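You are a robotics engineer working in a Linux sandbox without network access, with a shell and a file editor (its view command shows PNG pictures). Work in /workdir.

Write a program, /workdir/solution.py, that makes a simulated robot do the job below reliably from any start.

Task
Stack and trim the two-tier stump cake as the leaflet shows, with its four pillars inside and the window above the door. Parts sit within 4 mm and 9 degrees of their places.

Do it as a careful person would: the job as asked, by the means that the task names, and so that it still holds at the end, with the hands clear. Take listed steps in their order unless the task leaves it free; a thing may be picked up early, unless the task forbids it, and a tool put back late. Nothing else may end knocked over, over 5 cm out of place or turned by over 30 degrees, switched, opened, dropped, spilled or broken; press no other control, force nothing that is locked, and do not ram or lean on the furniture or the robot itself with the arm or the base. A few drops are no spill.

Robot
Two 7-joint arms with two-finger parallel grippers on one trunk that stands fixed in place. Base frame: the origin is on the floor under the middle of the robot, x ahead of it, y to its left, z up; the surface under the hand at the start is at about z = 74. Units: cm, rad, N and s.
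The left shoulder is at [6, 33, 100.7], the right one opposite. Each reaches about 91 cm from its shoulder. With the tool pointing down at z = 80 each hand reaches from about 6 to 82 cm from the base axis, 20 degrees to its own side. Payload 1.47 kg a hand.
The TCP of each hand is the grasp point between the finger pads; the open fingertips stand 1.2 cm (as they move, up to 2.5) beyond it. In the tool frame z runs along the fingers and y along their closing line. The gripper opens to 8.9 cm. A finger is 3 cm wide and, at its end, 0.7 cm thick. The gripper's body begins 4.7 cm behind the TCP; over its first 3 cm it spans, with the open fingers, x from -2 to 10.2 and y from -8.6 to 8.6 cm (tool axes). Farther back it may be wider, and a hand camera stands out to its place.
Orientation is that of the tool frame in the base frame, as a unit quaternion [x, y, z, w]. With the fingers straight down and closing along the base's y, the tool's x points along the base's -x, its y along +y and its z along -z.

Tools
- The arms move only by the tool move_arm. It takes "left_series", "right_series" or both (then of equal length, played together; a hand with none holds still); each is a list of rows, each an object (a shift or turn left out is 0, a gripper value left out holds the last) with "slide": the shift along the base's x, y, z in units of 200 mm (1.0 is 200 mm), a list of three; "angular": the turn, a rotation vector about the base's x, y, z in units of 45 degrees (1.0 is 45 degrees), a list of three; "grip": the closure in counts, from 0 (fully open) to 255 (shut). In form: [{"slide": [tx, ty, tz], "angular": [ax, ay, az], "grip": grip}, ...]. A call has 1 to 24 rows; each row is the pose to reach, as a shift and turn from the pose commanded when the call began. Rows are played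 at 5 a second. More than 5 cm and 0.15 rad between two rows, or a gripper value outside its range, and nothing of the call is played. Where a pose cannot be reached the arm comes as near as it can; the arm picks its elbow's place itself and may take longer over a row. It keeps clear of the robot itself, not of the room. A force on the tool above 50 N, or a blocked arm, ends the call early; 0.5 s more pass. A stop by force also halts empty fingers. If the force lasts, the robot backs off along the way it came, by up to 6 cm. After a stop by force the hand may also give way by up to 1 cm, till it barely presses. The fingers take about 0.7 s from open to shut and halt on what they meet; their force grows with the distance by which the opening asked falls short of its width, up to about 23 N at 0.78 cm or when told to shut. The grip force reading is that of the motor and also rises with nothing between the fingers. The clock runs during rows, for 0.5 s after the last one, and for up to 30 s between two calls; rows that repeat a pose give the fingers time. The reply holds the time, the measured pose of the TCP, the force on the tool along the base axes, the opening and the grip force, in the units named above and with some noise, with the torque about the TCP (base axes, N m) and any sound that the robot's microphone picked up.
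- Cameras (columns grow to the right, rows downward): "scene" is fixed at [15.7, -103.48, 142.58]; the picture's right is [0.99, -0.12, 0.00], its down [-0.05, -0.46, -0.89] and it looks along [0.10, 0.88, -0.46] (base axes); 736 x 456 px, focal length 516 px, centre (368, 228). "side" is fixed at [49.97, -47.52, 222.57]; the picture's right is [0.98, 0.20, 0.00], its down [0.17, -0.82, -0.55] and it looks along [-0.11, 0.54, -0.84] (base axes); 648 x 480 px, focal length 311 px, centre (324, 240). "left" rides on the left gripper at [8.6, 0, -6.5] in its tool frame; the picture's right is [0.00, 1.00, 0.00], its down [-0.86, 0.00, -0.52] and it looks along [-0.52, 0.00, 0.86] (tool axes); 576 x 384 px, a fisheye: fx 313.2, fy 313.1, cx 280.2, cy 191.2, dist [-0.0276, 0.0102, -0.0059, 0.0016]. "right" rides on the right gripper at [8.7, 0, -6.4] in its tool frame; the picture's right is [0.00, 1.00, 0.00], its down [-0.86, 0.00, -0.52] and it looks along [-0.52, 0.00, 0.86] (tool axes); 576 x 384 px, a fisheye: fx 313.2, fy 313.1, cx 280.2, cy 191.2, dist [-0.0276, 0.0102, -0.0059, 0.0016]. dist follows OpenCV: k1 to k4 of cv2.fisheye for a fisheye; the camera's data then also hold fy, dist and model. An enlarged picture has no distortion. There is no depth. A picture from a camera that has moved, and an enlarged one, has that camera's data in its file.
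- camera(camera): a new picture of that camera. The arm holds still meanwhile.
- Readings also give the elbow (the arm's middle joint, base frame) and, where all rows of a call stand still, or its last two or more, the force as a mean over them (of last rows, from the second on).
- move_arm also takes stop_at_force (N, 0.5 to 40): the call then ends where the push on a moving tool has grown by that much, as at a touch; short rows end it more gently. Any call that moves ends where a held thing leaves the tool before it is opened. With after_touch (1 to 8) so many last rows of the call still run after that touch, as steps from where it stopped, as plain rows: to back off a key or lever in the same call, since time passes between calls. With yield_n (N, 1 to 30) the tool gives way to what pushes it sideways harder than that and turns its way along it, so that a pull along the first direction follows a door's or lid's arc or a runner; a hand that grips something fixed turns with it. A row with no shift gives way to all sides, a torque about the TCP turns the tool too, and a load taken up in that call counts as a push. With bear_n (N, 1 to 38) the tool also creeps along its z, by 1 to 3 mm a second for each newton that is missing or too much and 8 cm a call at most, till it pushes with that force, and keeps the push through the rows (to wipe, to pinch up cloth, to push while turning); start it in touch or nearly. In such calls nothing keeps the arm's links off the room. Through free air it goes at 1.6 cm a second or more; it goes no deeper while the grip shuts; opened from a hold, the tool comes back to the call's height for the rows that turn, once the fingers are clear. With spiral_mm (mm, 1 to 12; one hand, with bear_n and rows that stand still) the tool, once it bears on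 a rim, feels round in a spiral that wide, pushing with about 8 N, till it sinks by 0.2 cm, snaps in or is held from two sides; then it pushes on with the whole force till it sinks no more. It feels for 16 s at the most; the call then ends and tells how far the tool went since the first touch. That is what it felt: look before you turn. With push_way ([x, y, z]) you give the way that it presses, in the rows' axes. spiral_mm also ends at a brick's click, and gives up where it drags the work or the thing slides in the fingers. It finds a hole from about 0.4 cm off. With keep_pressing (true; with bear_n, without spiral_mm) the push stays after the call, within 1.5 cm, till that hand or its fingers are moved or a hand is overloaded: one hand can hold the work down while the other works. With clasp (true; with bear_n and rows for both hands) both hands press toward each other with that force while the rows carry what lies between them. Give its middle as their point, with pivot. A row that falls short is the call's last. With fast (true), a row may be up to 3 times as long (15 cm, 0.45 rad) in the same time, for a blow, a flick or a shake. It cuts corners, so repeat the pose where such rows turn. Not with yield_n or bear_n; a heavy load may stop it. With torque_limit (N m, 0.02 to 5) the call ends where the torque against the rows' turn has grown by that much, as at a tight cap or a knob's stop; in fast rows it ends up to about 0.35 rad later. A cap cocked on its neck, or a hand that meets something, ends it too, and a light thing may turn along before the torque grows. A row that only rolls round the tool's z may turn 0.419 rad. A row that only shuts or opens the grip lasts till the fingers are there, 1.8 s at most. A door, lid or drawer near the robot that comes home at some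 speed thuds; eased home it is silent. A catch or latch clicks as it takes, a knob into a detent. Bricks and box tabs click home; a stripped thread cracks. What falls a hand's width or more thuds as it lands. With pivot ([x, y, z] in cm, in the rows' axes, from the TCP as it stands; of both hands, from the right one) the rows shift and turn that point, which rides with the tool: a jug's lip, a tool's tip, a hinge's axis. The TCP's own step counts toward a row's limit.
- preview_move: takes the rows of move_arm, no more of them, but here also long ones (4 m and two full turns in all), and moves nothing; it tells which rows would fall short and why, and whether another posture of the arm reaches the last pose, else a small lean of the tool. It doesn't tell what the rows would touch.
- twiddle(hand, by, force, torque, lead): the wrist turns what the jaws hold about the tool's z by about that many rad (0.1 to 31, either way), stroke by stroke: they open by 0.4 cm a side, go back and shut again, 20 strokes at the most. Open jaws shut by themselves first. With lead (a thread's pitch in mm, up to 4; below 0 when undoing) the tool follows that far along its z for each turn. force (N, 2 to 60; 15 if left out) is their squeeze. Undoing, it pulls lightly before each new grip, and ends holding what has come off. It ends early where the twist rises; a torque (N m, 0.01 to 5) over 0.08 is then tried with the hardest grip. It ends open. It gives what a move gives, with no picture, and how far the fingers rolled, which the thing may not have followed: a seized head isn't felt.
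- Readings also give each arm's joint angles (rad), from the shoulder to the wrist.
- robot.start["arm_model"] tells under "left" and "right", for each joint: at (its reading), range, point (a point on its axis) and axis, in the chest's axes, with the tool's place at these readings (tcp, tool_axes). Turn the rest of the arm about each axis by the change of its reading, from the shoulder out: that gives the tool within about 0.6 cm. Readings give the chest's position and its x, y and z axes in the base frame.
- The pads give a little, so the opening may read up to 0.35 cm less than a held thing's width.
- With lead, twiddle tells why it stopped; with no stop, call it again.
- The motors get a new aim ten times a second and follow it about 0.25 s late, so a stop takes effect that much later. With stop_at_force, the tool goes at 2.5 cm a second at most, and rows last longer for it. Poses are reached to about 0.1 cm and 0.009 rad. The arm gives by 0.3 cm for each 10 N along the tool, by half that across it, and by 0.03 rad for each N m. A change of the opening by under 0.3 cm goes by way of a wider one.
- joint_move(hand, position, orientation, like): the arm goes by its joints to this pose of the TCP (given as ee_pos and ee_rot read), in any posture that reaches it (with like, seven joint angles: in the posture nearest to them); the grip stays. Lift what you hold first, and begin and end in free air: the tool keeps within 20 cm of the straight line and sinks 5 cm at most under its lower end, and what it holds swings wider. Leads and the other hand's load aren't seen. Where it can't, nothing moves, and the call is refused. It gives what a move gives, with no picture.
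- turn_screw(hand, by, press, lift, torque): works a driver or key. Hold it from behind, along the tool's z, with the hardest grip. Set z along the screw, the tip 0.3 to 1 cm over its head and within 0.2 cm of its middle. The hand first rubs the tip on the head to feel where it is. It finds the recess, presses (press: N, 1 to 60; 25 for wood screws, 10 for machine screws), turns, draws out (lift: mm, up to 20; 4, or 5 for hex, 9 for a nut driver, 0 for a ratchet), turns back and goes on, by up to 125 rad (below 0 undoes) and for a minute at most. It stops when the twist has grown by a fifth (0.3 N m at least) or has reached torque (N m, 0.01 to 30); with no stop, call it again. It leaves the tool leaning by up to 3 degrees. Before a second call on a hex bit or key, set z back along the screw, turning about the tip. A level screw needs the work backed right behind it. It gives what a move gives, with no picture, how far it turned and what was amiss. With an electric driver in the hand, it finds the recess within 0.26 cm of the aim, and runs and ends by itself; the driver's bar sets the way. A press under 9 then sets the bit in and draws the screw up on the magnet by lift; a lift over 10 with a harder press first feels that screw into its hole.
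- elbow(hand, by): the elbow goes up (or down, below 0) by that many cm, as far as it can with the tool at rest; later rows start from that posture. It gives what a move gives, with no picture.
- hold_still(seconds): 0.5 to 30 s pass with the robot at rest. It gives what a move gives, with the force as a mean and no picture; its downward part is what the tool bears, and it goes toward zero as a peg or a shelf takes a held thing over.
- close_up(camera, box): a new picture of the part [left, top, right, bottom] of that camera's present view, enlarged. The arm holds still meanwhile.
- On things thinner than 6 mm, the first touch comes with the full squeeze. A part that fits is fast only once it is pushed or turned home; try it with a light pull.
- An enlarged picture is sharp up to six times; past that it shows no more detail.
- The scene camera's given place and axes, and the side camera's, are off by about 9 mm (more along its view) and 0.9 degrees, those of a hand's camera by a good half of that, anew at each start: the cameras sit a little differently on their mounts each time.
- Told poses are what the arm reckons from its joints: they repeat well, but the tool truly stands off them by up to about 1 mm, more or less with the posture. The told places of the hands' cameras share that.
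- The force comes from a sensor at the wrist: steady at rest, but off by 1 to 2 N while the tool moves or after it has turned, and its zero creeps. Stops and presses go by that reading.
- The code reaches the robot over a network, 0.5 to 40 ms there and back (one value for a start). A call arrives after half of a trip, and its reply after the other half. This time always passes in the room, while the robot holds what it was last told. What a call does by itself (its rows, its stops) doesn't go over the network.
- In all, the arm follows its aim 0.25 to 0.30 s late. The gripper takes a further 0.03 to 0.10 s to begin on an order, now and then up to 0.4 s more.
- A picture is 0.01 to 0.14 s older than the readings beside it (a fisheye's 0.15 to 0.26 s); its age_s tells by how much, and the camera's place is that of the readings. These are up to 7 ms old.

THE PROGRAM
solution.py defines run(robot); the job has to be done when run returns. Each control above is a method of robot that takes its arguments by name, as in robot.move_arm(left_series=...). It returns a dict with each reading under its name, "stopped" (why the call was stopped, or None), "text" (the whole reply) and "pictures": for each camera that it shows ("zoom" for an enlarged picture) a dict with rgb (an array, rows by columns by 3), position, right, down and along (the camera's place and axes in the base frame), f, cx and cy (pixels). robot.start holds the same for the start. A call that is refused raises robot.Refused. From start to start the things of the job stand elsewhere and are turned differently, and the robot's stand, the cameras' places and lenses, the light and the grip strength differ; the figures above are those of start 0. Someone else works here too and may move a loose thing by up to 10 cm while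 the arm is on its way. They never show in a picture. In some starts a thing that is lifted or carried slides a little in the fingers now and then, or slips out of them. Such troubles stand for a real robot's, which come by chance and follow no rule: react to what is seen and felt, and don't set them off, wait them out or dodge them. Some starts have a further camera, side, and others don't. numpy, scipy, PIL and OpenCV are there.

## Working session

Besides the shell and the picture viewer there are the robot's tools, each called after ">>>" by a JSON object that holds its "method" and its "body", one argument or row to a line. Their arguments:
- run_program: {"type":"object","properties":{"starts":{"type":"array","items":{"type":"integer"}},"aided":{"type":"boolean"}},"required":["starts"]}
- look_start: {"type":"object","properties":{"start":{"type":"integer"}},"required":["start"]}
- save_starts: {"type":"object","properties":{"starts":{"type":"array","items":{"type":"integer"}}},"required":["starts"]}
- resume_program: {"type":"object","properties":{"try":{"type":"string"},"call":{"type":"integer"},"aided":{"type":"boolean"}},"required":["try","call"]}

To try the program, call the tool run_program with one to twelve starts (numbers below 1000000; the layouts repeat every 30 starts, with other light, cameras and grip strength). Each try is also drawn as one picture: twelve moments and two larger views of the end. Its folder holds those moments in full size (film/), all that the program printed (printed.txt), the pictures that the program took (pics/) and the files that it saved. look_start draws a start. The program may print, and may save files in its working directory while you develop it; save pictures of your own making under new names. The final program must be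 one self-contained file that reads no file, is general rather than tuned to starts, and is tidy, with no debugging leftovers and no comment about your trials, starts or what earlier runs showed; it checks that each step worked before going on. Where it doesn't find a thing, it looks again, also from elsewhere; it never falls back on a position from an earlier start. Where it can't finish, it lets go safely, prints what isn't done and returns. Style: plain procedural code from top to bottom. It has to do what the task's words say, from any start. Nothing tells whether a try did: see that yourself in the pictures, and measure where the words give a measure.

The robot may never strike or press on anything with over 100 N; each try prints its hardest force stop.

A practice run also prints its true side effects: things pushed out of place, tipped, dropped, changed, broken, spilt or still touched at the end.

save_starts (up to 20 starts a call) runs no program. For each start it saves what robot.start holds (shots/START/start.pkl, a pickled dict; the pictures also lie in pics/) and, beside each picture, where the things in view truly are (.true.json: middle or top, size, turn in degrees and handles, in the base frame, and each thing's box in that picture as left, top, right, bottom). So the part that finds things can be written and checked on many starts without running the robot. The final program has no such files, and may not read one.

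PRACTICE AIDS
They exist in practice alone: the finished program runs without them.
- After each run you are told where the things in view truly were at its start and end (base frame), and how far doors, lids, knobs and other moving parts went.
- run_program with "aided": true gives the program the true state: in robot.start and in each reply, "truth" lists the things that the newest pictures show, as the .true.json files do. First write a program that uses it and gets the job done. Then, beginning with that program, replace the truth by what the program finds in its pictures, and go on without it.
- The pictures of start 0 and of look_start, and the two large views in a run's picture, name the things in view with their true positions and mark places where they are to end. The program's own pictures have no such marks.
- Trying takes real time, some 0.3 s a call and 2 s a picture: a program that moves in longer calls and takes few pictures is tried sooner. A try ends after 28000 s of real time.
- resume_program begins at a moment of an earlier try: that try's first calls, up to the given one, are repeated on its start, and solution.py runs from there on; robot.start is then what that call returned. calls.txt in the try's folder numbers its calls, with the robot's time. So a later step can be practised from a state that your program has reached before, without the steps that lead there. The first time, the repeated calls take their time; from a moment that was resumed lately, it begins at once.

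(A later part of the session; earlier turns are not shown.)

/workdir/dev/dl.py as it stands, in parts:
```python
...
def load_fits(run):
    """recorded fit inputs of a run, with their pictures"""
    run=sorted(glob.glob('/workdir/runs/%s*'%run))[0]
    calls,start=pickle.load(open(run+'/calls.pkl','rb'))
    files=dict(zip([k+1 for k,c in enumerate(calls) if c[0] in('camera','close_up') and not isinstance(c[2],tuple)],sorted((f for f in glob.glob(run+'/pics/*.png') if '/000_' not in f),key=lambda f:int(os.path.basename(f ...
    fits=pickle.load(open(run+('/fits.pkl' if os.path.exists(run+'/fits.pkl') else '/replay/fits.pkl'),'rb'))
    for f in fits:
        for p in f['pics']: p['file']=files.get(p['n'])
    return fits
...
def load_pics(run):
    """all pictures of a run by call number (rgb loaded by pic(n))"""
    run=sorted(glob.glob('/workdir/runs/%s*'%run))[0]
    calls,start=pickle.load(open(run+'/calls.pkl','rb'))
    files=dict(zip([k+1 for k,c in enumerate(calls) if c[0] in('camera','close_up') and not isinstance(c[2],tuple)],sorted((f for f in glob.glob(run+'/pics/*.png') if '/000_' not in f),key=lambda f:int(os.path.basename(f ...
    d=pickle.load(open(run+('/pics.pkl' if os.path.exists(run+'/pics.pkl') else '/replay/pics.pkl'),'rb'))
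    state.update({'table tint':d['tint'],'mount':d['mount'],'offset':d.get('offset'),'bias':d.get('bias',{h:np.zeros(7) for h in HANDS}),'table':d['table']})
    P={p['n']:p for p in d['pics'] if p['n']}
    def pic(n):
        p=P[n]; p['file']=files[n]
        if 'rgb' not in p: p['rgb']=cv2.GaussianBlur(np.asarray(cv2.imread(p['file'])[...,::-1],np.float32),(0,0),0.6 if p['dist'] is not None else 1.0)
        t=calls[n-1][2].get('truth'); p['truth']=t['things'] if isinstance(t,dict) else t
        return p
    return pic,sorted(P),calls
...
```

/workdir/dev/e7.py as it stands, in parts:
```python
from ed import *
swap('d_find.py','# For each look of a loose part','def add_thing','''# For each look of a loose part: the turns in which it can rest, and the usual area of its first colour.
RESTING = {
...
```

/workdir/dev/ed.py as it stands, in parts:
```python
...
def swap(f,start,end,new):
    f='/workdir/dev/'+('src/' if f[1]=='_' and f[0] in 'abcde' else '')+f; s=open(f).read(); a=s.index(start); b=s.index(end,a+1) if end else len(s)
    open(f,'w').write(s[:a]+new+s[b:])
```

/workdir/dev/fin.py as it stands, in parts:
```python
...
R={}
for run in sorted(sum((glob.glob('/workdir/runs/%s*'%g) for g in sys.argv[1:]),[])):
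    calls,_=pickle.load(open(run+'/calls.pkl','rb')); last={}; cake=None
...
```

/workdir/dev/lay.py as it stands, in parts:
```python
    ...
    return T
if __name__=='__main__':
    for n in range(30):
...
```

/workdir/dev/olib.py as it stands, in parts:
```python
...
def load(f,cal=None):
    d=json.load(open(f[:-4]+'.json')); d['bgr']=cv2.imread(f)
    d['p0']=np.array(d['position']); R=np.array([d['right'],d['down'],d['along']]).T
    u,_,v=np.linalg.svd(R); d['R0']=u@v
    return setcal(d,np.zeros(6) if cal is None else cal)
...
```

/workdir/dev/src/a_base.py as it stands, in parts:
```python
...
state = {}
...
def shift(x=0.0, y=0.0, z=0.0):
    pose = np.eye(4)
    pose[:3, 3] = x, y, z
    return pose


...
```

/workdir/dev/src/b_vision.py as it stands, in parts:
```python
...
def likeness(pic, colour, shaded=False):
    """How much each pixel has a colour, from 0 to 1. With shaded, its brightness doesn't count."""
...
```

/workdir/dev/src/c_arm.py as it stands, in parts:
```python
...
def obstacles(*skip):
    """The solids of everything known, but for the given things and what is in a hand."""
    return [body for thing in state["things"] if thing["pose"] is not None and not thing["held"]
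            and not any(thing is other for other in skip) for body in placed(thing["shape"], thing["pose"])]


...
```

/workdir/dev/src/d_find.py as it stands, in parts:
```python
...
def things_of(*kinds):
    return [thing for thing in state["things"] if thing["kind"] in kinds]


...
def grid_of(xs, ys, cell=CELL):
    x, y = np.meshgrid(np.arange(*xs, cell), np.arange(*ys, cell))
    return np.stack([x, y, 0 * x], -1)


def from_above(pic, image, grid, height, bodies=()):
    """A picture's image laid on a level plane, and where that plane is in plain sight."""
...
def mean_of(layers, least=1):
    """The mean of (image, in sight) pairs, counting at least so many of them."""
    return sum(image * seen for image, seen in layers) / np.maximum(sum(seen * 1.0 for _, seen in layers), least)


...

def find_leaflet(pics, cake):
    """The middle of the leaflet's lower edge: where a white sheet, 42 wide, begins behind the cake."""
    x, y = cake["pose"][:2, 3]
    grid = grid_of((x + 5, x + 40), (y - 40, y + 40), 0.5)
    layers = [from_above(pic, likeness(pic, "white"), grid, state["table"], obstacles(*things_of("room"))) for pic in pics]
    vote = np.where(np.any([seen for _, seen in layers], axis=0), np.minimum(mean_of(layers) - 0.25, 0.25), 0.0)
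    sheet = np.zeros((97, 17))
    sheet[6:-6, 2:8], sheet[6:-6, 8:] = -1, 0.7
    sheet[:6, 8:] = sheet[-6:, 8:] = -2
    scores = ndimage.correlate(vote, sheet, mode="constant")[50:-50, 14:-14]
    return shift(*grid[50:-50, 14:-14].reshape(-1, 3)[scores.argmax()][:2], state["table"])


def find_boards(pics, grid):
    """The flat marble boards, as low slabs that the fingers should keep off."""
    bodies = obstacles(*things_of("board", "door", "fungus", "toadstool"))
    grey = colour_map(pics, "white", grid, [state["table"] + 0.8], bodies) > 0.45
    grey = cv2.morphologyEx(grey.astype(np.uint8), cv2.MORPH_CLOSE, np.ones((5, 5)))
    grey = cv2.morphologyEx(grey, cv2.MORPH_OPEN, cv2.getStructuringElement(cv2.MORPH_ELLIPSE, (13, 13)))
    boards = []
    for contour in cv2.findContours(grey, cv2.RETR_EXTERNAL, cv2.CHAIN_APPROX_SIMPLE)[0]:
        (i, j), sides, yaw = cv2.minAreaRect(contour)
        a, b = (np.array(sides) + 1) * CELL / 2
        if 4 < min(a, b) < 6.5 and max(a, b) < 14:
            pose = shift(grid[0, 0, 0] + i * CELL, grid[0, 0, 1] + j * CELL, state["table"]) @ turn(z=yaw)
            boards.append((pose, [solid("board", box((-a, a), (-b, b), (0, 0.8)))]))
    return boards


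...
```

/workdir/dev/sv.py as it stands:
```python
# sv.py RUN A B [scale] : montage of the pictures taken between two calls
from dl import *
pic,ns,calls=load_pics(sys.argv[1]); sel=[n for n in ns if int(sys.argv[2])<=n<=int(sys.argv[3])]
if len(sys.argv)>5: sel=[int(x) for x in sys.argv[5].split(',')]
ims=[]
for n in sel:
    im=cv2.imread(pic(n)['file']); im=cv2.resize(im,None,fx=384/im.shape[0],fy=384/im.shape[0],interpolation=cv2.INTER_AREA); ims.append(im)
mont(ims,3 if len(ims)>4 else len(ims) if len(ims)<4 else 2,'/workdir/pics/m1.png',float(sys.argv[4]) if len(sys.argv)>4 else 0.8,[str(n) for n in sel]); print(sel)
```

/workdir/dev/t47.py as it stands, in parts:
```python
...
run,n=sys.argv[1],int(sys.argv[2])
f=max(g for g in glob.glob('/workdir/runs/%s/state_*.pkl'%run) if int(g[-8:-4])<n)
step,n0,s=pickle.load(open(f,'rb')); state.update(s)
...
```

View /workdir/pics/m1.png

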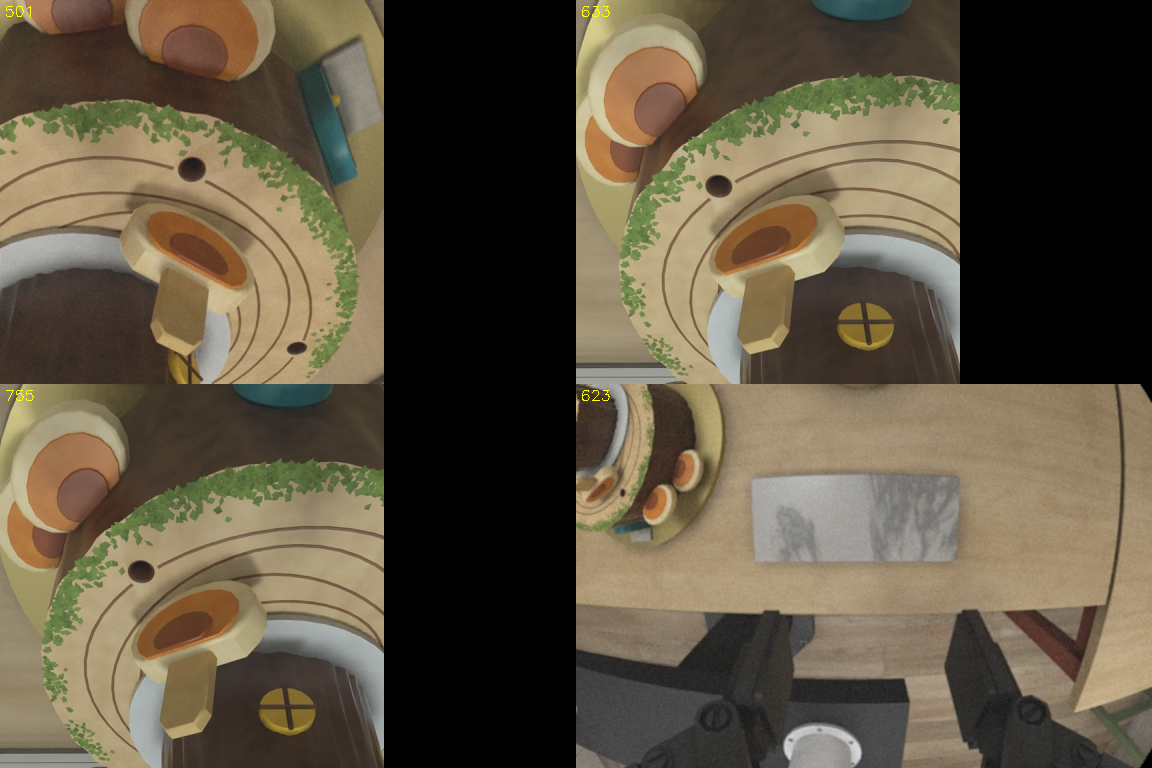

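```bash
cd /workdir/dev; cat > pv.py <<'E'
# pv.py RUN A B [cols] [px] : montage of the raw pictures of a run
import sys,glob,os,cv2,numpy as np
run=sorted(glob.glob('/workdir/runs/%s*'%sys.argv[1]))[0]; a,b=int(sys.argv[2]),int(sys.argv[3]); cols=int(sys.argv[4]) if len(sys.argv)>4 else 7; px=int(sys.argv[5]) if len(sys.argv)>5 else 180
F=sorted((int(os.path.basename(f).split('_')[0]),f) for f in glob.glob(run+'/pics/*.png')); ims=[]
for n,f in F:
    if a<=n<=b:
        im=cv2.resize(cv2.imread(f),(px,px),interpolation=cv2.INTER_AREA); cv2.putText(im,str(n),(2,14),0,.5,(0,255,255),1); ims.append(im)
while len(ims)%cols: ims.append(ims[0]*0)
cv2.imwrite('/workdir/pics/m1.png',np.vstack([np.hstack(ims[i:i+cols]) for i in range(0,len(ims),cols)]))
E
python3 pv.py 034_start28 260 486; sed -n '286,470p' ../runs/034_start28/calls.txt | awk '{printf "%s:%s:%s ",$1,$2,substr($4,1,1)}'
```

```text
286:466.9:j 287:468.9:j 288:470.9:m 289:472.6:j 290:474.0:j 291:475.1:m 292:475.1:c 293:479.9:j 294:482.1:j 295:484.1:m 296:485.4:j 297:487.5:j 298:488.6:j 299:490.8:m 300:492.3:m 301:492.3:c 302:493.3:m 303:495.9:m 304:498.0:m 305:499.9:m 306:501.7:m 307:502.6:m 308:505.8:m 309:506.9:m 310:506.9:c 311:509.7:m 312:511.6:m 313:511.6:c 314:512.9:m 315:516.2:m 316:518.2:m 317:520.5:m 318:521.2:m 319:522.6:m 320:523.3:m 321:525.2:m 322:526.4:m 323:528.3:m 324:528.4:c 325:530.3:m 326:530.3:c 327:533.6:j 328:534.8:m 329:534.8:c 330:540.5:j 331:541.6:m 332:542.5:m 333:542.6:c 334:543.6:m 335:546.1:m 336:548.3:m 337:550.2:m 338:551.9:m 339:552.9:m 340:556.5:m 341:557.6:m 342:557.6:c 343:560.2:m 344:561.9:m 345:561.9:c 346:562.8:m 347:563.9:m 348:567.1:m 349:569.2:m 350:571.6:m 351:572.8:m 352:574.7:m 353:574.8:c 354:576.2:j 355:577.4:m 356:577.4:c 357:580.7:j 358:581.9:m 359:581.9:c 360:586.6:j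 361:587.7:m 362:589.1:m 363:589.1:c 364:590.1:m 365:592.7:m 366:594.8:m 367:596.5:m 368:598.2:m 369:599.2:m 370:602.4:m 371:603.5:m 372:603.5:c 373:606.3:m 374:608.2:m 375:609.4:m 376:611.3:m 377:612.6:m 378:612.6:c 379:615.9:j 380:617.0:m 381:617.0:c 382:622.1:j 383:623.3:m 384:624.6:m 385:624.6:c 386:625.8:m 387:628.4:m 388:630.7:m 389:631.9:m 390:632.8:m 391:635.1:m 392:637.0:m 393:638.5:m 394:638.5:c 395:641.7:j 396:642.8:m 397:642.8:c 398:648.0:j 399:649.2:m 400:650.1:m 401:650.1:c 402:651.4:m 403:654.0:m 404:656.1:m 405:657.2:m 406:658.2:m 407:660.0:m 408:660.9:m 409:666.6:m 410:670.5:m 411:671.6:m 412:671.6:c 413:673.8:m 414:675.9:m 415:675.9:c 416:677.2:m 417:678.1:m 418:681.6:m 419:683.4:m 420:683.4:c 421:684.5:m 422:688.1:m 423:690.1:m 424:692.2:m 425:693.4:m 426:695.3:m 427:695.4:c 428:696.6:m 429:697.8:j 430:700.0:j 431:702.0:m 432:703.4:j 433:705.4:j 434:707.3:m 435:707.3:c 436:710.5:j 437:711.7:m 438:711.7:c 439:716.8:j 440:718.2:m 441:719.3:m 442:719.4:c 443:720.4:m 444:722.9:m 445:725.3:m 446:727.0:m 447:728.7:m 448:729.7:m 449:735.3:m 450:739.5:m 451:741.2:m 452:741.2:c 453:742.9:m 454:744.7:m 455:744.7:c 456:745.5:m 457:746.5:m 458:750.0:m 459:751.4:m 460:754.1:m 461:755.2:m 462:757.2:m 463:757.2:c 464:758.6:m 465:761.0:j 466:762.9:m 467:763.0:c 468:764.4:j 469:765.9:j 470:767.1:m 
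```

View /workdir/pics/m1.png

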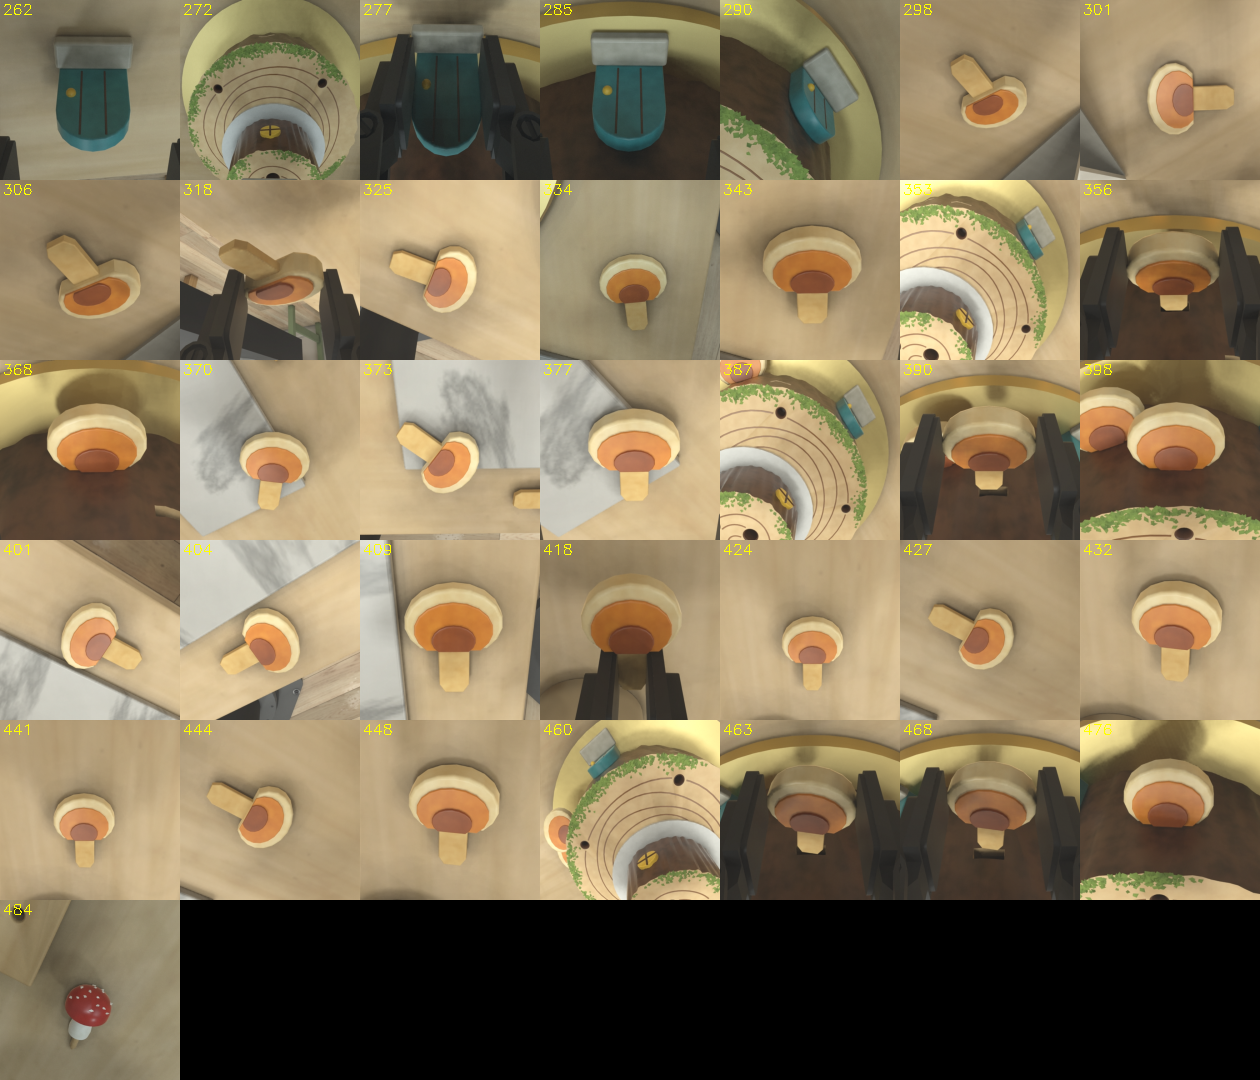

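```bash
cd /workdir; cat > solution.py <<'E'
def run(robot):
    r = robot.start
    print({k: r[k] for k in r if "opening" in k or "grip_force" in k})
E
```

```text
(no output)
```

>>> {"method": "resume_program", "body": {
  "try": "034_start28",
  "call": 400
}}

```text
start 28: the program ran to its end; ended at 650 s after 0 calls; force stops 0; side effects: stump fungus broken; picture: runs/037_start28/film.png
truly, at the start (base frame, cm): large stump tier middle [56.8, -8.7, 79.1], turned -85.0 degrees; cake pillar middle [70.5, 28.0, 79.1], turned -89.0 degrees; cake pillar middle [70.6, 22.8, 79.1], turned -89.0 degrees; cake pillar middle [70.7, 17.6, 79.1], turned -89.0 degrees; cake pillar middle [70.8, 12.4, 79.1], turned -89.0 degrees; small stump tier middle [49.0, -53.9, 77.6], turned 156.0 degrees; beeswax candle middle [65.0, 23.1, 78.2], turned -89.0 degrees; beeswax candle middle [65.1, 19.1, 78.2], turned -89.0 degrees; beeswax candle middle [65.2, 15.1, 78.2], turned -89.0 degrees; marzipan toadstool middle [58.2, 32.9, 75.0], turned 13.0 degrees; marzipan toadstool middle [54.5, 13.8, 75.0], turned -162.0 degrees; marzipan shelf fungus middle [77.7, -38.0, 74.7], turned 152.0 degrees; marzipan shelf fungus middle [43.7, -29.0, 75.5], turned -38.0 degrees; marzipan shelf fungus middle [39.4, -37.9, 74.7], turned 0.0 degrees; marzipan fairy door middle [46.6, 28.3, 76.6], turned 80.0 degrees; marble marzipan board middle [47.2, -38.5, 74.4], turned -90.0 degrees
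truly, at the end (base frame, cm): large stump tier middle [56.8, -8.7, 79.1], turned -85.0 degrees; cake pillar middle [60.7, -6.3, 79.8], turned -43.0 degrees; cake pillar middle [61.0, -10.5, 79.8], turned -130.0 degrees; cake pillar middle [56.5, -6.6, 79.8], turned -95.0 degrees; cake pillar middle [56.9, -10.9, 79.8], turned -100.0 degrees; small stump tier middle [58.8, -8.6, 87.0], turned -85.0 degrees; beeswax candle middle [65.0, 23.1, 78.2], turned -89.0 degrees; beeswax candle middle [65.1, 19.1, 78.2], turned -89.0 degrees; beeswax candle middle [65.2, 15.1, 78.2], turned -89.0 degrees; marzipan toadstool middle [58.2, 32.9, 75.0], turned 13.0 degrees; marzipan toadstool middle [54.5, 13.8, 75.0], turned -162.0 degrees; marzipan shelf fungus middle [53.8, -17.8, 78.2], turned -17.0 degrees; marzipan shelf fungus middle [50.6, -15.9, 81.0], turned -40.0 degrees; marzipan shelf fungus middle [61.3, -49.4, 74.7], turned -1.0 degrees; marzipan fairy door middle [47.5, -9.5, 77.8], turned -85.0 degrees; pastry ring middle [64.2, -38.0, 76.0], turned -90.0 degrees
{'left_opening': 5.04, 'left_grip_force': 0.1, 'right_opening': 5.96, 'right_grip_force': 0.0}
```

>>> {"method": "resume_program", "body": {
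  "try": "034_start28",
  "call": 385
}}

```text
start 28: the program ran to its end; ended at 625 s after 0 calls; force stops 0; side effects: stump fungus broken; picture: runs/038_start28/film.png
truly, at the start (base frame, cm): large stump tier middle [56.8, -8.7, 79.1], turned -85.0 degrees; cake pillar middle [70.5, 28.0, 79.1], turned -89.0 degrees; cake pillar middle [70.6, 22.8, 79.1], turned -89.0 degrees; cake pillar middle [70.7, 17.6, 79.1], turned -89.0 degrees; cake pillar middle [70.8, 12.4, 79.1], turned -89.0 degrees; small stump tier middle [49.0, -53.9, 77.6], turned 156.0 degrees; beeswax candle middle [65.0, 23.1, 78.2], turned -89.0 degrees; beeswax candle middle [65.1, 19.1, 78.2], turned -89.0 degrees; beeswax candle middle [65.2, 15.1, 78.2], turned -89.0 degrees; marzipan toadstool middle [58.2, 32.9, 75.0], turned 13.0 degrees; marzipan toadstool middle [54.5, 13.8, 75.0], turned -162.0 degrees; marzipan shelf fungus middle [77.7, -38.0, 74.7], turned 152.0 degrees; marzipan shelf fungus middle [43.7, -29.0, 75.5], turned -38.0 degrees; marzipan shelf fungus middle [39.4, -37.9, 74.7], turned 0.0 degrees; marzipan fairy door middle [46.6, 28.3, 76.6], turned 80.0 degrees; marble marzipan board middle [47.2, -38.5, 74.4], turned -90.0 degrees
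truly, at the end (base frame, cm): large stump tier middle [56.8, -8.7, 79.1], turned -85.0 degrees; cake pillar middle [60.7, -6.3, 79.8], turned -43.0 degrees; cake pillar middle [61.0, -10.5, 79.8], turned -130.0 degrees; cake pillar middle [56.5, -6.6, 79.8], turned -95.0 degrees; cake pillar middle [56.9, -10.9, 79.8], turned -100.0 degrees; small stump tier middle [58.8, -8.6, 87.0], turned -85.0 degrees; beeswax candle middle [65.0, 23.1, 78.2], turned -89.0 degrees; beeswax candle middle [65.1, 19.1, 78.2], turned -89.0 degrees; beeswax candle middle [65.2, 15.1, 78.2], turned -89.0 degrees; marzipan toadstool middle [58.2, 32.9, 75.0], turned 13.0 degrees; marzipan toadstool middle [54.5, 13.8, 75.0], turned -162.0 degrees; marzipan shelf fungus middle [53.8, -17.8, 78.2], turned -17.0 degrees; marzipan shelf fungus middle [50.6, -15.9, 81.0], turned -40.0 degrees; marzipan shelf fungus middle [60.6, -49.3, 74.7], turned -1.0 degrees; marzipan fairy door middle [47.5, -9.5, 77.8], turned -85.0 degrees; pastry ring middle [64.2, -38.0, 76.0], turned -90.0 degrees
{'left_opening': 5.04, 'left_grip_force': 0.1, 'right_opening': 6.0, 'right_grip_force': 0.0}
```

```bash
cd /workdir; cat solution.py
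```

```text
def run(robot):
    r = robot.start
    print({k: r[k] for k in r if "opening" in k or "grip_force" in k})
```

```bash
cd /workdir/runs/034_start28; python3 - <<'E'
import glob,os
C=[l.split() for l in open('calls.txt')]
C=[c for c in C if c[0].isdigit()]
P=sorted(int(os.path.basename(f).split('_')[0]) for f in glob.glob('pics/*.png') if '/000_' not in f)
K=[int(c[0]) for c in C if c[3] in('camera','close_up')]
print(len(P),len(K)); print([(p,k) for p,k in zip(P,K) if 285<p<480])
E
```

```text
101 101
[(290, 251), (298, 259), (301, 262), (306, 266), (318, 277), (325, 284), (334, 292), (343, 301), (353, 310), (356, 313), (368, 324), (370, 326), (373, 329), (377, 333), (387, 342), (390, 345), (398, 353), (401, 356), (404, 359), (409, 363), (418, 372), (424, 378), (427, 381), (432, 385), (441, 394), (444, 397), (448, 401), (460, 412), (463, 415), (468, 420), (476, 427)]
```

>>> {"method": "resume_program", "body": {
  "try": "034_start28",
  "call": 363
}}

```text
start 28: the program ran to its end; ended at 589 s after 0 calls; force stops 0; side effects: none; picture: runs/039_start28/film.png
truly, at the start (base frame, cm): large stump tier middle [56.8, -8.7, 79.1], turned -85.0 degrees; cake pillar middle [70.5, 28.0, 79.1], turned -89.0 degrees; cake pillar middle [70.6, 22.8, 79.1], turned -89.0 degrees; cake pillar middle [70.7, 17.6, 79.1], turned -89.0 degrees; cake pillar middle [70.8, 12.4, 79.1], turned -89.0 degrees; small stump tier middle [49.0, -53.9, 77.6], turned 156.0 degrees; beeswax candle middle [65.0, 23.1, 78.2], turned -89.0 degrees; beeswax candle middle [65.1, 19.1, 78.2], turned -89.0 degrees; beeswax candle middle [65.2, 15.1, 78.2], turned -89.0 degrees; marzipan toadstool middle [58.2, 32.9, 75.0], turned 13.0 degrees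; marzipan toadstool middle [54.5, 13.8, 75.0], turned -162.0 degrees; marzipan shelf fungus middle [77.7, -38.0, 74.7], turned 152.0 degrees; marzipan shelf fungus middle [43.7, -29.0, 75.5], turned -38.0 degrees; marzipan shelf fungus middle [39.4, -37.9, 74.7], turned 0.0 degrees; marzipan fairy door middle [46.6, 28.3, 76.6], turned 80.0 degrees; marble marzipan board middle [47.2, -38.5, 74.4], turned -90.0 degrees
truly, at the end (base frame, cm): large stump tier middle [56.8, -8.7, 79.1], turned -85.0 degrees; cake pillar middle [60.7, -6.3, 79.8], turned -43.0 degrees; cake pillar middle [61.0, -10.5, 79.8], turned -130.0 degrees; cake pillar middle [56.5, -6.6, 79.8], turned -95.0 degrees; cake pillar middle [56.9, -10.9, 79.8], turned -100.0 degrees; small stump tier middle [58.8, -8.6, 87.0], turned -85.0 degrees; beeswax candle middle [65.0, 23.1, 78.2], turned -89.0 degrees; beeswax candle middle [65.1, 19.1, 78.2], turned -89.0 degrees; beeswax candle middle [65.2, 15.1, 78.2], turned -89.0 degrees; marzipan toadstool middle [58.2, 32.9, 75.0], turned 13.0 degrees; marzipan toadstool middle [54.5, 13.8, 75.0], turned -162.0 degrees; marzipan shelf fungus middle [53.8, -17.8, 78.2], turned -17.0 degrees; marzipan shelf fungus middle [50.6, -15.9, 81.0], turned -40.0 degrees; marzipan shelf fungus middle [39.4, -37.9, 74.7], turned 0.0 degrees; marzipan fairy door middle [47.5, -9.5, 77.8], turned -85.0 degrees; marble marzipan board middle [47.2, -38.5, 74.4], turned -90.0 degrees
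{'left_opening': 5.04, 'left_grip_force': 0.1, 'right_opening': 2.56, 'right_grip_force': 0.0}
```

```bash
cd /workdir; cat > solution.py <<'E'
def run(robot):
    def g(w):
        r = robot.move_arm(right_series=[{"grip": round(255*(1-w/8.88))}]*2)
        print(w, r["right_opening"], r["right_grip_force"], r["right_ee_pos"], r["right_wrist_force"], r["text"][-120:].replace("\n"," ") if "ound" in r["text"] else "")
    print(robot.start["right_ee_pos"], robot.start["right_ee_rot"])
    robot.move_arm(right_series=[{"slide": [0,0,-k*0.35/20]} for k in range(1,21)])
    g(0.86)
    g(2.56)
    robot.move_arm(right_series=[{"slide": [0,0,k*1/20]} for k in range(1,8)])
E
```

```text
(no output)
```

>>> {"method": "resume_program", "body": {
  "try": "034_start28",
  "call": 363
}}

```text
start 28: the program ran to its end; ended at 599 s after 4 calls; force stops 0; side effects: stump fungus broken; picture: runs/040_start28/film.png
truly, at the start (base frame, cm): large stump tier middle [56.8, -8.7, 79.1], turned -85.0 degrees; cake pillar middle [70.5, 28.0, 79.1], turned -89.0 degrees; cake pillar middle [70.6, 22.8, 79.1], turned -89.0 degrees; cake pillar middle [70.7, 17.6, 79.1], turned -89.0 degrees; cake pillar middle [70.8, 12.4, 79.1], turned -89.0 degrees; small stump tier middle [49.0, -53.9, 77.6], turned 156.0 degrees; beeswax candle middle [65.0, 23.1, 78.2], turned -89.0 degrees; beeswax candle middle [65.1, 19.1, 78.2], turned -89.0 degrees; beeswax candle middle [65.2, 15.1, 78.2], turned -89.0 degrees; marzipan toadstool middle [58.2, 32.9, 75.0], turned 13.0 degrees; marzipan toadstool middle [54.5, 13.8, 75.0], turned -162.0 degrees; marzipan shelf fungus middle [77.7, -38.0, 74.7], turned 152.0 degrees; marzipan shelf fungus middle [43.7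, -29.0, 75.5], turned -38.0 degrees; marzipan shelf fungus middle [39.4, -37.9, 74.7], turned 0.0 degrees; marzipan fairy door middle [46.6, 28.3, 76.6], turned 80.0 degrees; marble marzipan board middle [47.2, -38.5, 74.4], turned -90.0 degrees
truly, at the end (base frame, cm): large stump tier middle [56.8, -8.7, 79.1], turned -85.0 degrees; small stump tier middle [58.8, -8.6, 87.0], turned -85.0 degrees; beeswax candle middle [65.0, 23.1, 78.2], turned -89.0 degrees; beeswax candle middle [65.1, 19.1, 78.2], turned -89.0 degrees; beeswax candle middle [65.2, 15.1, 78.2], turned -89.0 degrees; marzipan toadstool middle [58.2, 32.9, 75.0], turned 13.0 degrees; marzipan toadstool middle [54.5, 13.8, 75.0], turned -162.0 degrees; marzipan shelf fungus middle [53.8, -17.8, 78.2], turned -17.0 degrees; marzipan shelf fungus middle [50.6, -15.9, 81.0], turned -40.0 degrees; marzipan shelf fungus middle [39.5, -38.0, 74.7], turned 0.0 degrees; marzipan fairy door middle [47.5, -9.5, 77.8], turned -85.0 degrees; marble marzipan board middle [47.2, -38.5, 74.4], turned -90.0 degrees; pastry ring middle [64.2, -38.0, 76.0], turned -90.0 degrees
[39.51, -36.1, 83.77] [-0.706, 0.708, 0.0, 0.003]
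0.86 1.4 17.1 [39.47, -36.17, 76.78] [0.1, 0.1, 0.4] 
2.56 2.6 0.1 [39.47, -36.17, 76.78] [0.3, 0.1, 0.4]
```

```bash
cd /workdir; cat > solution.py <<'E'
def run(robot):
    def g(w):
        r = robot.move_arm(right_series=[{"grip": round(255*(1-w/8.88))}]*2)
        print(w, r["right_opening"], r["right_grip_force"], r["right_ee_pos"], r["right_wrist_force"])
    robot.move_arm(right_series=[{"slide": [0,0,-k*0.35/20]} for k in range(1,21)])
    g(1.08)
    r = robot.move_arm(right_series=[{"slide": [0,0,k*1/20]} for k in range(1,8)])
    print(r["right_opening"], r["right_grip_force"])
    robot.move_arm(right_series=[{"slide": [0,0,-k*0.35/20]} for k in range(1,21)])
    g(2.56)
    robot.move_arm(right_series=[{"slide": [0,0,k*1/20]} for k in range(1,8)])
E
```

```text
(no output)
```

>>> {"method": "resume_program", "body": {
  "try": "034_start28",
  "call": 363
}}

```text
start 28: the program ran to its end; ended at 605 s after 6 calls; force stops 0; side effects: none; picture: runs/041_start28/film.png
truly, at the start (base frame, cm): large stump tier middle [56.8, -8.7, 79.1], turned -85.0 degrees; cake pillar middle [70.5, 28.0, 79.1], turned -89.0 degrees; cake pillar middle [70.6, 22.8, 79.1], turned -89.0 degrees; cake pillar middle [70.7, 17.6, 79.1], turned -89.0 degrees; cake pillar middle [70.8, 12.4, 79.1], turned -89.0 degrees; small stump tier middle [49.0, -53.9, 77.6], turned 156.0 degrees; beeswax candle middle [65.0, 23.1, 78.2], turned -89.0 degrees; beeswax candle middle [65.1, 19.1, 78.2], turned -89.0 degrees; beeswax candle middle [65.2, 15.1, 78.2], turned -89.0 degrees; marzipan toadstool middle [58.2, 32.9, 75.0], turned 13.0 degrees; marzipan toadstool middle [54.5, 13.8, 75.0], turned -162.0 degrees; marzipan shelf fungus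 middle [77.7, -38.0, 74.7], turned 152.0 degrees; marzipan shelf fungus middle [43.7, -29.0, 75.5], turned -38.0 degrees; marzipan shelf fungus middle [39.4, -37.9, 74.7], turned 0.0 degrees; marzipan fairy door middle [46.6, 28.3, 76.6], turned 80.0 degrees; marble marzipan board middle [47.2, -38.5, 74.4], turned -90.0 degrees
truly, at the end (base frame, cm): large stump tier middle [56.8, -8.7, 79.1], turned -85.0 degrees; small stump tier middle [58.8, -8.6, 87.0], turned -85.0 degrees; beeswax candle middle [65.0, 23.1, 78.2], turned -89.0 degrees; beeswax candle middle [65.1, 19.1, 78.2], turned -89.0 degrees; beeswax candle middle [65.2, 15.1, 78.2], turned -89.0 degrees; marzipan toadstool middle [58.2, 32.9, 75.0], turned 13.0 degrees; marzipan toadstool middle [54.5, 13.8, 75.0], turned -162.0 degrees; marzipan shelf fungus middle [53.8, -17.8, 78.2], turned -17.0 degrees; marzipan shelf fungus middle [50.6, -15.9, 81.0], turned -40.0 degrees; marzipan shelf fungus middle [39.4, -37.9, 74.7], turned 0.0 degrees; marzipan fairy door middle [47.5, -9.5, 77.8], turned -85.0 degrees; marble marzipan board middle [47.2, -38.5, 74.4], turned -90.0 degrees; pastry ring middle [64.2, -38.0, 76.0], turned -90.0 degrees
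1.08 1.52 15.8 [39.47, -36.17, 76.78] [0.2, 0.2, 0.2]
1.52 15.4
2.56 2.52 0.0 [39.46, -36.14, 76.82] [0.0, 0.1, 0.1]
```

```bash
cd /workdir/runs; python3 - <<'E'
import glob,re
seen={}
for f in sorted(glob.glob('0[23]*_start*/log.txt')):
    L=open(f).read(); n=int(re.search(r'start(\d+)',f).group(1))
    c=re.search(r'calibrate -> True \[([-\d.]+), ([-\d.]+)',L); l=re.findall(r'find_leaflet -> \[([-\d.]+), ([-\d.]+)',L)
    if c and len(l)>1: seen.setdefault(n%30,[]).append('%.1f,%.1f(%.1f,%.1f)'%(float(l[1][0])-float(c[1]),float(l[1][1])-float(c[2]),float(l[0][0])-float(c[1]),float(l[0][1])-float(c[2])))
for k in sorted(seen): print(k,*seen[k][-4:])
E
cd ../dev; python3 sv.py 035_start28 55 66 0.55
```

```text
0 20.5,-0.5(21.0,-0.8) 20.5,1.0(20.7,1.0) 20.5,1.0(21.2,1.1) 20.0,0.5(20.8,-9.4)
1 18.0,-3.0(17.3,-0.9) 18.0,-2.5(16.9,-3.0) 18.0,-2.5(17.8,-1.3) 18.0,-2.5(17.8,-2.4)
2 15.0,1.0(16.1,1.7) 15.5,0.5(15.1,0.9) 15.5,1.0(15.8,1.1) 15.5,1.5(16.6,0.9)
3 17.5,0.0(18.5,-1.3) 17.5,-0.5(17.2,0.4) 17.5,-0.5(17.7,-0.2) 17.5,0.5(17.9,0.0)
4 18.5,6.0(18.5,5.5) 18.5,5.5(17.9,4.9) 18.5,5.5(18.5,7.0) 18.5,5.5(19.2,4.9)
5 17.5,7.5(18.4,0.8) 18.0,7.5(17.3,1.8) 17.5,7.0(17.6,-0.6) 17.5,7.0(16.9,2.7)
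6 16.5,-2.5(16.1,-3.2) 16.5,-3.0(16.5,-3.3) 16.5,-3.0(15.4,-3.6) 16.5,-3.0(23.3,-15.2)
7 16.5,-0.5(16.1,-1.2) 16.5,0.0(16.9,-12.6) 16.5,-0.5(16.7,-0.6) 16.5,0.0(16.3,0.1)
8 15.5,-1.0(16.4,0.0) 16.0,-0.5(15.9,0.3) 16.0,0.5(15.8,-5.2) 15.5,-1.5(15.7,-0.2)
9 16.5,1.0(16.7,1.2) 17.0,5.0(16.6,0.7) 17.0,1.0(17.2,1.1) 17.0,1.5(16.8,2.2)
10 16.5,1.0(16.3,2.3) 16.5,1.0(17.4,1.8) 16.5,1.5(17.3,0.7) 16.5,0.0(16.2,1.8)
11 16.0,-2.0(15.7,-2.3) 16.0,-2.5(16.3,-0.6) 16.5,-2.0(16.1,-0.2) 16.0,-2.5(15.9,0.6)
12 26.5,-6.5(27.4,-3.1) 26.0,-1.0(26.2,-2.9) 26.5,-0.5(26.4,-0.7) 26.5,-1.5(25.9,-2.8)
13 15.5,-3.0(16.3,-2.7) 15.5,-2.5(15.5,-3.2) 15.5,-2.5(16.5,-3.6) 15.5,-2.5(15.6,-4.0)
14 17.5,-0.5(16.9,-0.9) 17.5,0.0(17.6,-2.3) 17.5,-0.5(17.5,2.1) 17.5,-0.5(17.1,-0.7)
15 18.5,0.5(18.2,1.3) 18.5,0.5(18.0,2.8) 18.5,-0.5(18.8,2.6)
16 15.5,-14.5(15.2,2.3) 15.5,4.5(16.2,1.1) 15.5,1.0(13.8,1.6)
17 16.0,1.0(15.9,1.0) 16.0,0.5(17.3,-13.1) 16.0,1.0(16.8,2.4)
18 17.5,-3.0(18.4,-14.5) 17.5,-3.0(17.6,-3.9) 17.5,-3.0(17.2,-1.1)
19 18.0,-2.0(18.1,0.0) 18.0,0.0(17.6,1.2) 18.0,-1.0(17.1,1.4) 18.0,-7.0(25.0,-12.5)
25 17.5,-3.5(17.5,-2.5)
28 18.5,-6.0(18.9,-1.7)
[60, 63, 66]
```

View /workdir/pics/m1.png

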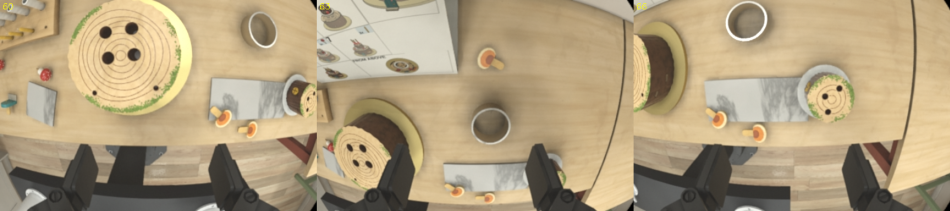

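```bash
cd /workdir/dev; sed -n '/^def likeness/,/^def /p;/^def table_tint/,/^def /p' src/b_vision.py | head -70; cat > t51.py <<'E'
from dl import *
import re
def cases(pats):
    for pat in pats:
        for run in sorted(glob.glob('/workdir/runs/%s'%pat)):
            st=sorted(glob.glob(run+'/state_*.pkl'))
            if not st or not os.path.exists(run+'/pics.pkl') or 'calibrate' not in open(run+'/log.txt').read(): continue
            pic,ns,calls=load_pics(os.path.basename(run)); step,n0,s=pickle.load(open(st[0],'rb')); state.update(s)
            P=[pic(n) for n in [n for n in ns if n<=n0 and calls[n-1][0]=='camera'][-6:]]
            yield os.path.basename(run),P
if __name__=='__main__':
    ims=[]
    for name,P in cases(sys.argv[1:]):
        cake=things_of('cake')[0]; x,y=cake['pose'][:2,3]
        grid=grid_of((x+5,x+40),(y-40,y+40),0.5)
        layers=[from_above(p,likeness(p,'white'),grid,state['table'],obstacles(*things_of('room'))) for p in P]
        vote=np.where(np.any([s for _,s in layers],0),np.minimum(mean_of(layers)-.25,.25),0.)
        rgb=[mean_of([from_above(p,p['rgb'][...,c],grid,state['table'],obstacles(*things_of('room'))) for p in P]) for c in(2,1,0)]
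        im=np.hstack([np.dstack(rgb),np.dstack([128+500*vote]*3)]).clip(0,255).astype(np.uint8)
        r=find_leaflet(P,cake); j=(r[1,3]-y+40)*2; i=(r[0,3]-x-5)*2
        im=cv2.resize(im,None,fx=2,fy=2)
        for o in(0,140): cv2.line(im,(int(2*i)+o,int(2*j-84)),(int(2*i)+o,int(2*j+84)),(0,0,255),1)
        cv2.putText(im,name,(2,12),0,.4,(0,255,255)); ims.append(im)
    cv2.imwrite('/workdir/pics/m1.png',np.hstack(ims))
E
grep -l "find_leaflet" ../runs/0[23]*_start*/log.txt | while read f; do n=$(echo $f | sed 's/.*start\([0-9]*\).*/\1/'); m=$((n%30)); case $m in 16|19|12|9|28) echo $f $m $(grep -o "calibrate -> True \[[^]]*" $f | cut -d[ -f2) $(grep -o "find_leaflet -> \[[^]]*" $f | sed -n 2p | cut -d[ -f2);; esac; done
```

```text
def likeness(pic, colour, shaded=False):
    """How much each pixel has a colour, from 0 to 1. With shaded, its brightness doesn't count."""
    if (colour, shaded) not in pic:
        tint = tints(pic["rgb"]) - state["table tint"][pic["hand"]]
        tint[..., 1] -= SLANTS.get(colour, 0) * tint[..., 0]
        low, high = np.array(COLOURS[colour]).T
        inside = np.minimum(tint - low, high - tint) / (0.06, 0.08, 0.3) + 0.5
        pic[colour, shaded] = inside.clip(0, 1)[..., :2 if shaded else 3].prod(-1).astype(np.float32)
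    return pic[colour, shaded]


def read_picture(hand, raw):
def table_tint(pic):
    """The commonest tint of the surface in front of a hand camera."""
    xs, ys = np.meshgrid(np.arange(0, 28, 0.5), np.arange(-30, 30, 0.5))
    pixels = project(pic, np.stack([xs + pic["pose"][0, 3], ys + pic["pose"][1, 3], xs * 0 + state["table"]], -1))
    seen = sample(tints(pic["rgb"]), pixels)[within(pic, pixels)]
    seen = seen[seen[:, 2] > -0.5, :2]
    tint = np.median(seen[seen[:, 1] > np.percentile(seen[:, 1], 30)], axis=0)
    for width in (0.08, 0.05, 0.04):
        tint = np.median(seen[norm(seen - tint, axis=1) < width], axis=0)
    return np.r_[tint, 0.0]


# ---------------------------------------------------------------- fitting a shape to pictures

def outline(pic, shape, pose, others):
../runs/020_start42/log.txt 12 42.4, -9.37, 84.14 68.9, -15.87, 73.94
../runs/020_start46/log.txt 16 59.77, 8.71, 84.22 75.27, -5.79, 74.02
../runs/021_start39/log.txt 9 58.81, 9.77, 84.23 75.31, 10.77, 74.03
../runs/021_start49/log.txt 19 61.85, 5.7, 84.17 79.85, 3.7, 73.97
../runs/022_start69/log.txt 9 58.86, 9.75, 84.17 75.86, 14.75, 73.97
../runs/022_start76/log.txt 16 59.72, 8.6, 84.12 75.22, 13.1, 73.92
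../runs/022_start79/log.txt 19 61.91, 5.84, 84.21 79.91, 5.84, 74.01
../runs/028_start109/log.txt 19 61.9, 5.69, 84.17 79.9, 4.69, 73.97
../runs/028_start72/log.txt 12 42.51, -9.17, 84.26 68.51, -10.17, 74.06
../runs/028_start99/log.txt 9 58.91, 9.94, 84.25 75.91, 10.94, 74.05
../runs/029_start102/log.txt 12 42.53, -9.06, 84.19 69.03, -9.56, 73.99
../runs/031_start129/log.txt 9 58.77, 9.9, 84.23 75.77, 11.4, 74.03
../runs/033_start132/log.txt 12 42.51, -9.32, 84.23 69.01, -10.82, 74.03
../runs/033_start136/log.txt 16 59.67, 8.47, 84.14 75.17, 9.47, 73.94
../runs/033_start139/log.txt 19 61.93, 5.7, 84.21 79.93, -1.3, 74.01
../runs/035_start28/log.txt 28 56.82, -8.85, 84.2 75.32, -14.85, 74.0
```

```bash
cd /workdir/dev; ls ../runs/035_start28/*.pkl ../runs/033_start139/*.pkl | head -4; OMP_NUM_THREADS=1 python3 t51.py 035_start28 033_start139 022_start69 022_start76 020_start46
```

```text
../runs/033_start139/calls.pkl
../runs/033_start139/fits.pkl
../runs/033_start139/pics.pkl
../runs/033_start139/state_0073.pkl
```

View /workdir/pics/m1.png

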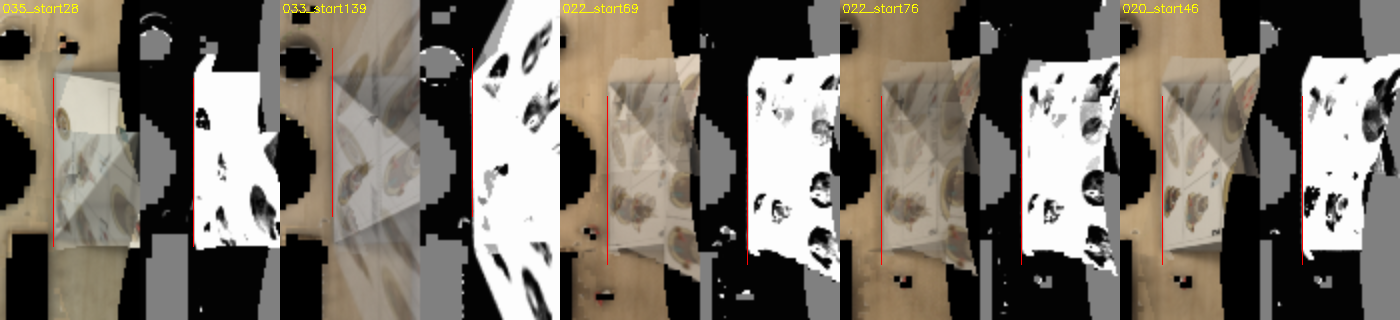

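```bash
cd /workdir/dev; cat ed.py | head -20; python3 - <<'E'
from ed import *
swap('d_find.py','def find_leaflet(','def find_boards(','''def find_leaflet(pics, cake):
    """The middle of the leaflet's lower edge: where a white sheet, 42 wide, rises behind the cake."""
    def whiteness(grid):
        layers = [from_above(pic, likeness(pic, "white"), grid, state["table"], obstacles(*things_of("room"))) for pic in pics]
        seen = np.any([seen for _, seen in layers], axis=0)
        return ndimage.uniform_filter1d(seen * np.minimum(mean_of(layers) - 0.25, 0.25), 85, axis=0)[50:-50]

    x, y = cake["pose"][:2, 3]
    grid = grid_of((x + 5, x + 40), (y - 40, y + 40), 0.5)
    x = grid[0, 14 + ndimage.correlate1d(whiteness(grid), [0] * 2 + [-1] * 6 + [0.7] * 9).max(0)[14:-14].argmax(), 0]
    slope = grid_of((x + 0.5, x + 5), (y - 40, y + 40), 0.5)
    slope[..., 2] = (slope[..., 0] - x) * 27 / 18.3
    return shift(x, slope[50 + whiteness(slope).mean(1).argmax(), 0, 1], state["table"])


''')
E
cat > t52.py <<'E'
from t51 import *
res={}
for name,P in cases(sys.argv[1:]):
    cake=things_of('cake')[0]; n=int(name.split('start')[1])
    state['things']=[t for t in state['things'] if t['kind'] not in('door','fungus','toadstool','board')]
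    r=find_leaflet(P,cake); r0=find_leaflet(list(state['first'].values()),cake) if 'rgb' in state['first']['left'] else r*np.nan
    res.setdefault(n%30,[]).append('%.1f,%.1f'%tuple((r-cake['pose'])[:2,3])+'(%.1f,%.1f)'%tuple((r0-cake['pose'])[:2,3]))
for k in sorted(res): print(k,*res[k])
E
time OMP_NUM_THREADS=1 python3 t52.py '035*' '033*' '031*' '022*' '020*' '028*'
```

```text
def edit(f,*pairs):
    f='/workdir/dev/'+('src/' if f[1]=='_' and f[0] in 'abcde' else '')+f; s=open(f).read()
    for a,b in pairs:
        assert s.count(a)==1,(f,s.count(a),a)
        s=s.replace(a,b)
    open(f,'w').write(s)
def swap(f,start,end,new):
    f='/workdir/dev/'+('src/' if f[1]=='_' and f[0] in 'abcde' else '')+f; s=open(f).read(); a=s.index(start); b=s.index(end,a+1) if end else len(s)
    open(f,'w').write(s[:a]+new+s[b:])
0 20.0,1.0(20.5,0.5) 20.5,1.5(21.5,0.5) 20.5,1.5(21.0,-0.0)
1 18.0,-3.0(12.0,13.5) 18.0,-3.0(18.0,-4.0) 18.0,-3.0(12.0,-15.0) 18.0,-2.5(17.0,-2.0) 18.0,-2.5(12.0,-15.0)
2 15.5,2.0(17.0,1.0) 15.5,1.5(15.5,1.0) 15.0,1.5(16.5,2.0) 15.5,2.0(16.0,1.5)
3 17.5,-0.5(17.5,0.5) 17.5,-0.5(18.5,-1.0) 17.5,-0.5(17.5,-0.5)
4 18.5,8.5(19.5,8.0) 18.5,8.5(18.0,7.5) 18.5,8.5(12.0,9.5)
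5 17.5,3.0(17.5,3.0) 18.0,3.0(18.0,2.5)
6 16.5,-3.5(16.0,-2.0) 16.5,-3.0(12.0,-15.0)
7 16.5,0.0(16.0,0.5) 16.5,0.0(16.5,0.0)
8 15.5,1.0(16.0,0.5) 16.0,1.0(16.0,1.0)
9 17.0,1.5(17.0,1.0) 17.0,1.0(16.5,1.5) 17.0,1.0(17.5,1.0)
10 16.5,1.5(17.0,1.0) 16.5,0.5(16.0,1.0) 16.5,1.0(12.0,-15.0) 16.5,0.5(16.5,1.5)
11 16.5,-2.5(12.0,-15.0) 16.5,-2.0(16.0,-2.0) 16.0,-2.0(16.0,-1.5) 16.0,-1.5(16.0,-2.5)
12 26.5,-3.0(26.0,-3.0) 26.5,-2.5(27.5,-3.5) 26.0,-2.5(12.0,-13.0)
13 15.5,-2.5(15.5,-1.5) 15.5,-2.5(16.5,-2.5) 15.5,-3.0(15.5,-3.0)
14 17.5,0.5(17.0,-0.0) 17.5,0.5(17.5,-0.5) 17.5,0.5(12.0,-12.5)
15 18.5,1.5(12.0,-12.0) 18.5,1.5(12.0,-11.5) 18.5,1.5(18.0,0.5)
16 15.5,1.0(14.0,2.0) 15.5,1.5(16.5,1.5) 15.5,1.5(15.5,2.0)
17 16.0,1.5(16.5,1.0) 16.0,1.5(28.5,-15.0)
18 17.5,-3.0(17.5,-2.0) 17.5,-3.0(18.0,-4.0)
19 18.0,-0.5(25.0,-7.5) 18.0,0.5(17.5,-0.5) 18.0,-0.5(14.5,-15.0)
25 17.5,-2.5(17.5,-2.0)
28 18.5,-2.0(12.0,-15.0)/workdir/dev/src/b_vision.py:52: RuntimeWarning: divide by zero encountered in log
  red, green, blue = np.moveaxis(np.log(rgb + 8), -1, 0)
/workdir/dev/src/b_vision.py:61: RuntimeWarning: invalid value encountered in multiply
  tint[..., 1] -= SLANTS.get(colour, 0) * tint[..., 0]
/workdir/dev/src/b_vision.py:54: RuntimeWarning: invalid value encountered in subtract
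  return np.stack([red - green, green - blue, bright - np.percentile(bright, 65)], -1).astype(np.float32)

real	0m20.631s
user	0m17.535s
sys	0m0.878s
```

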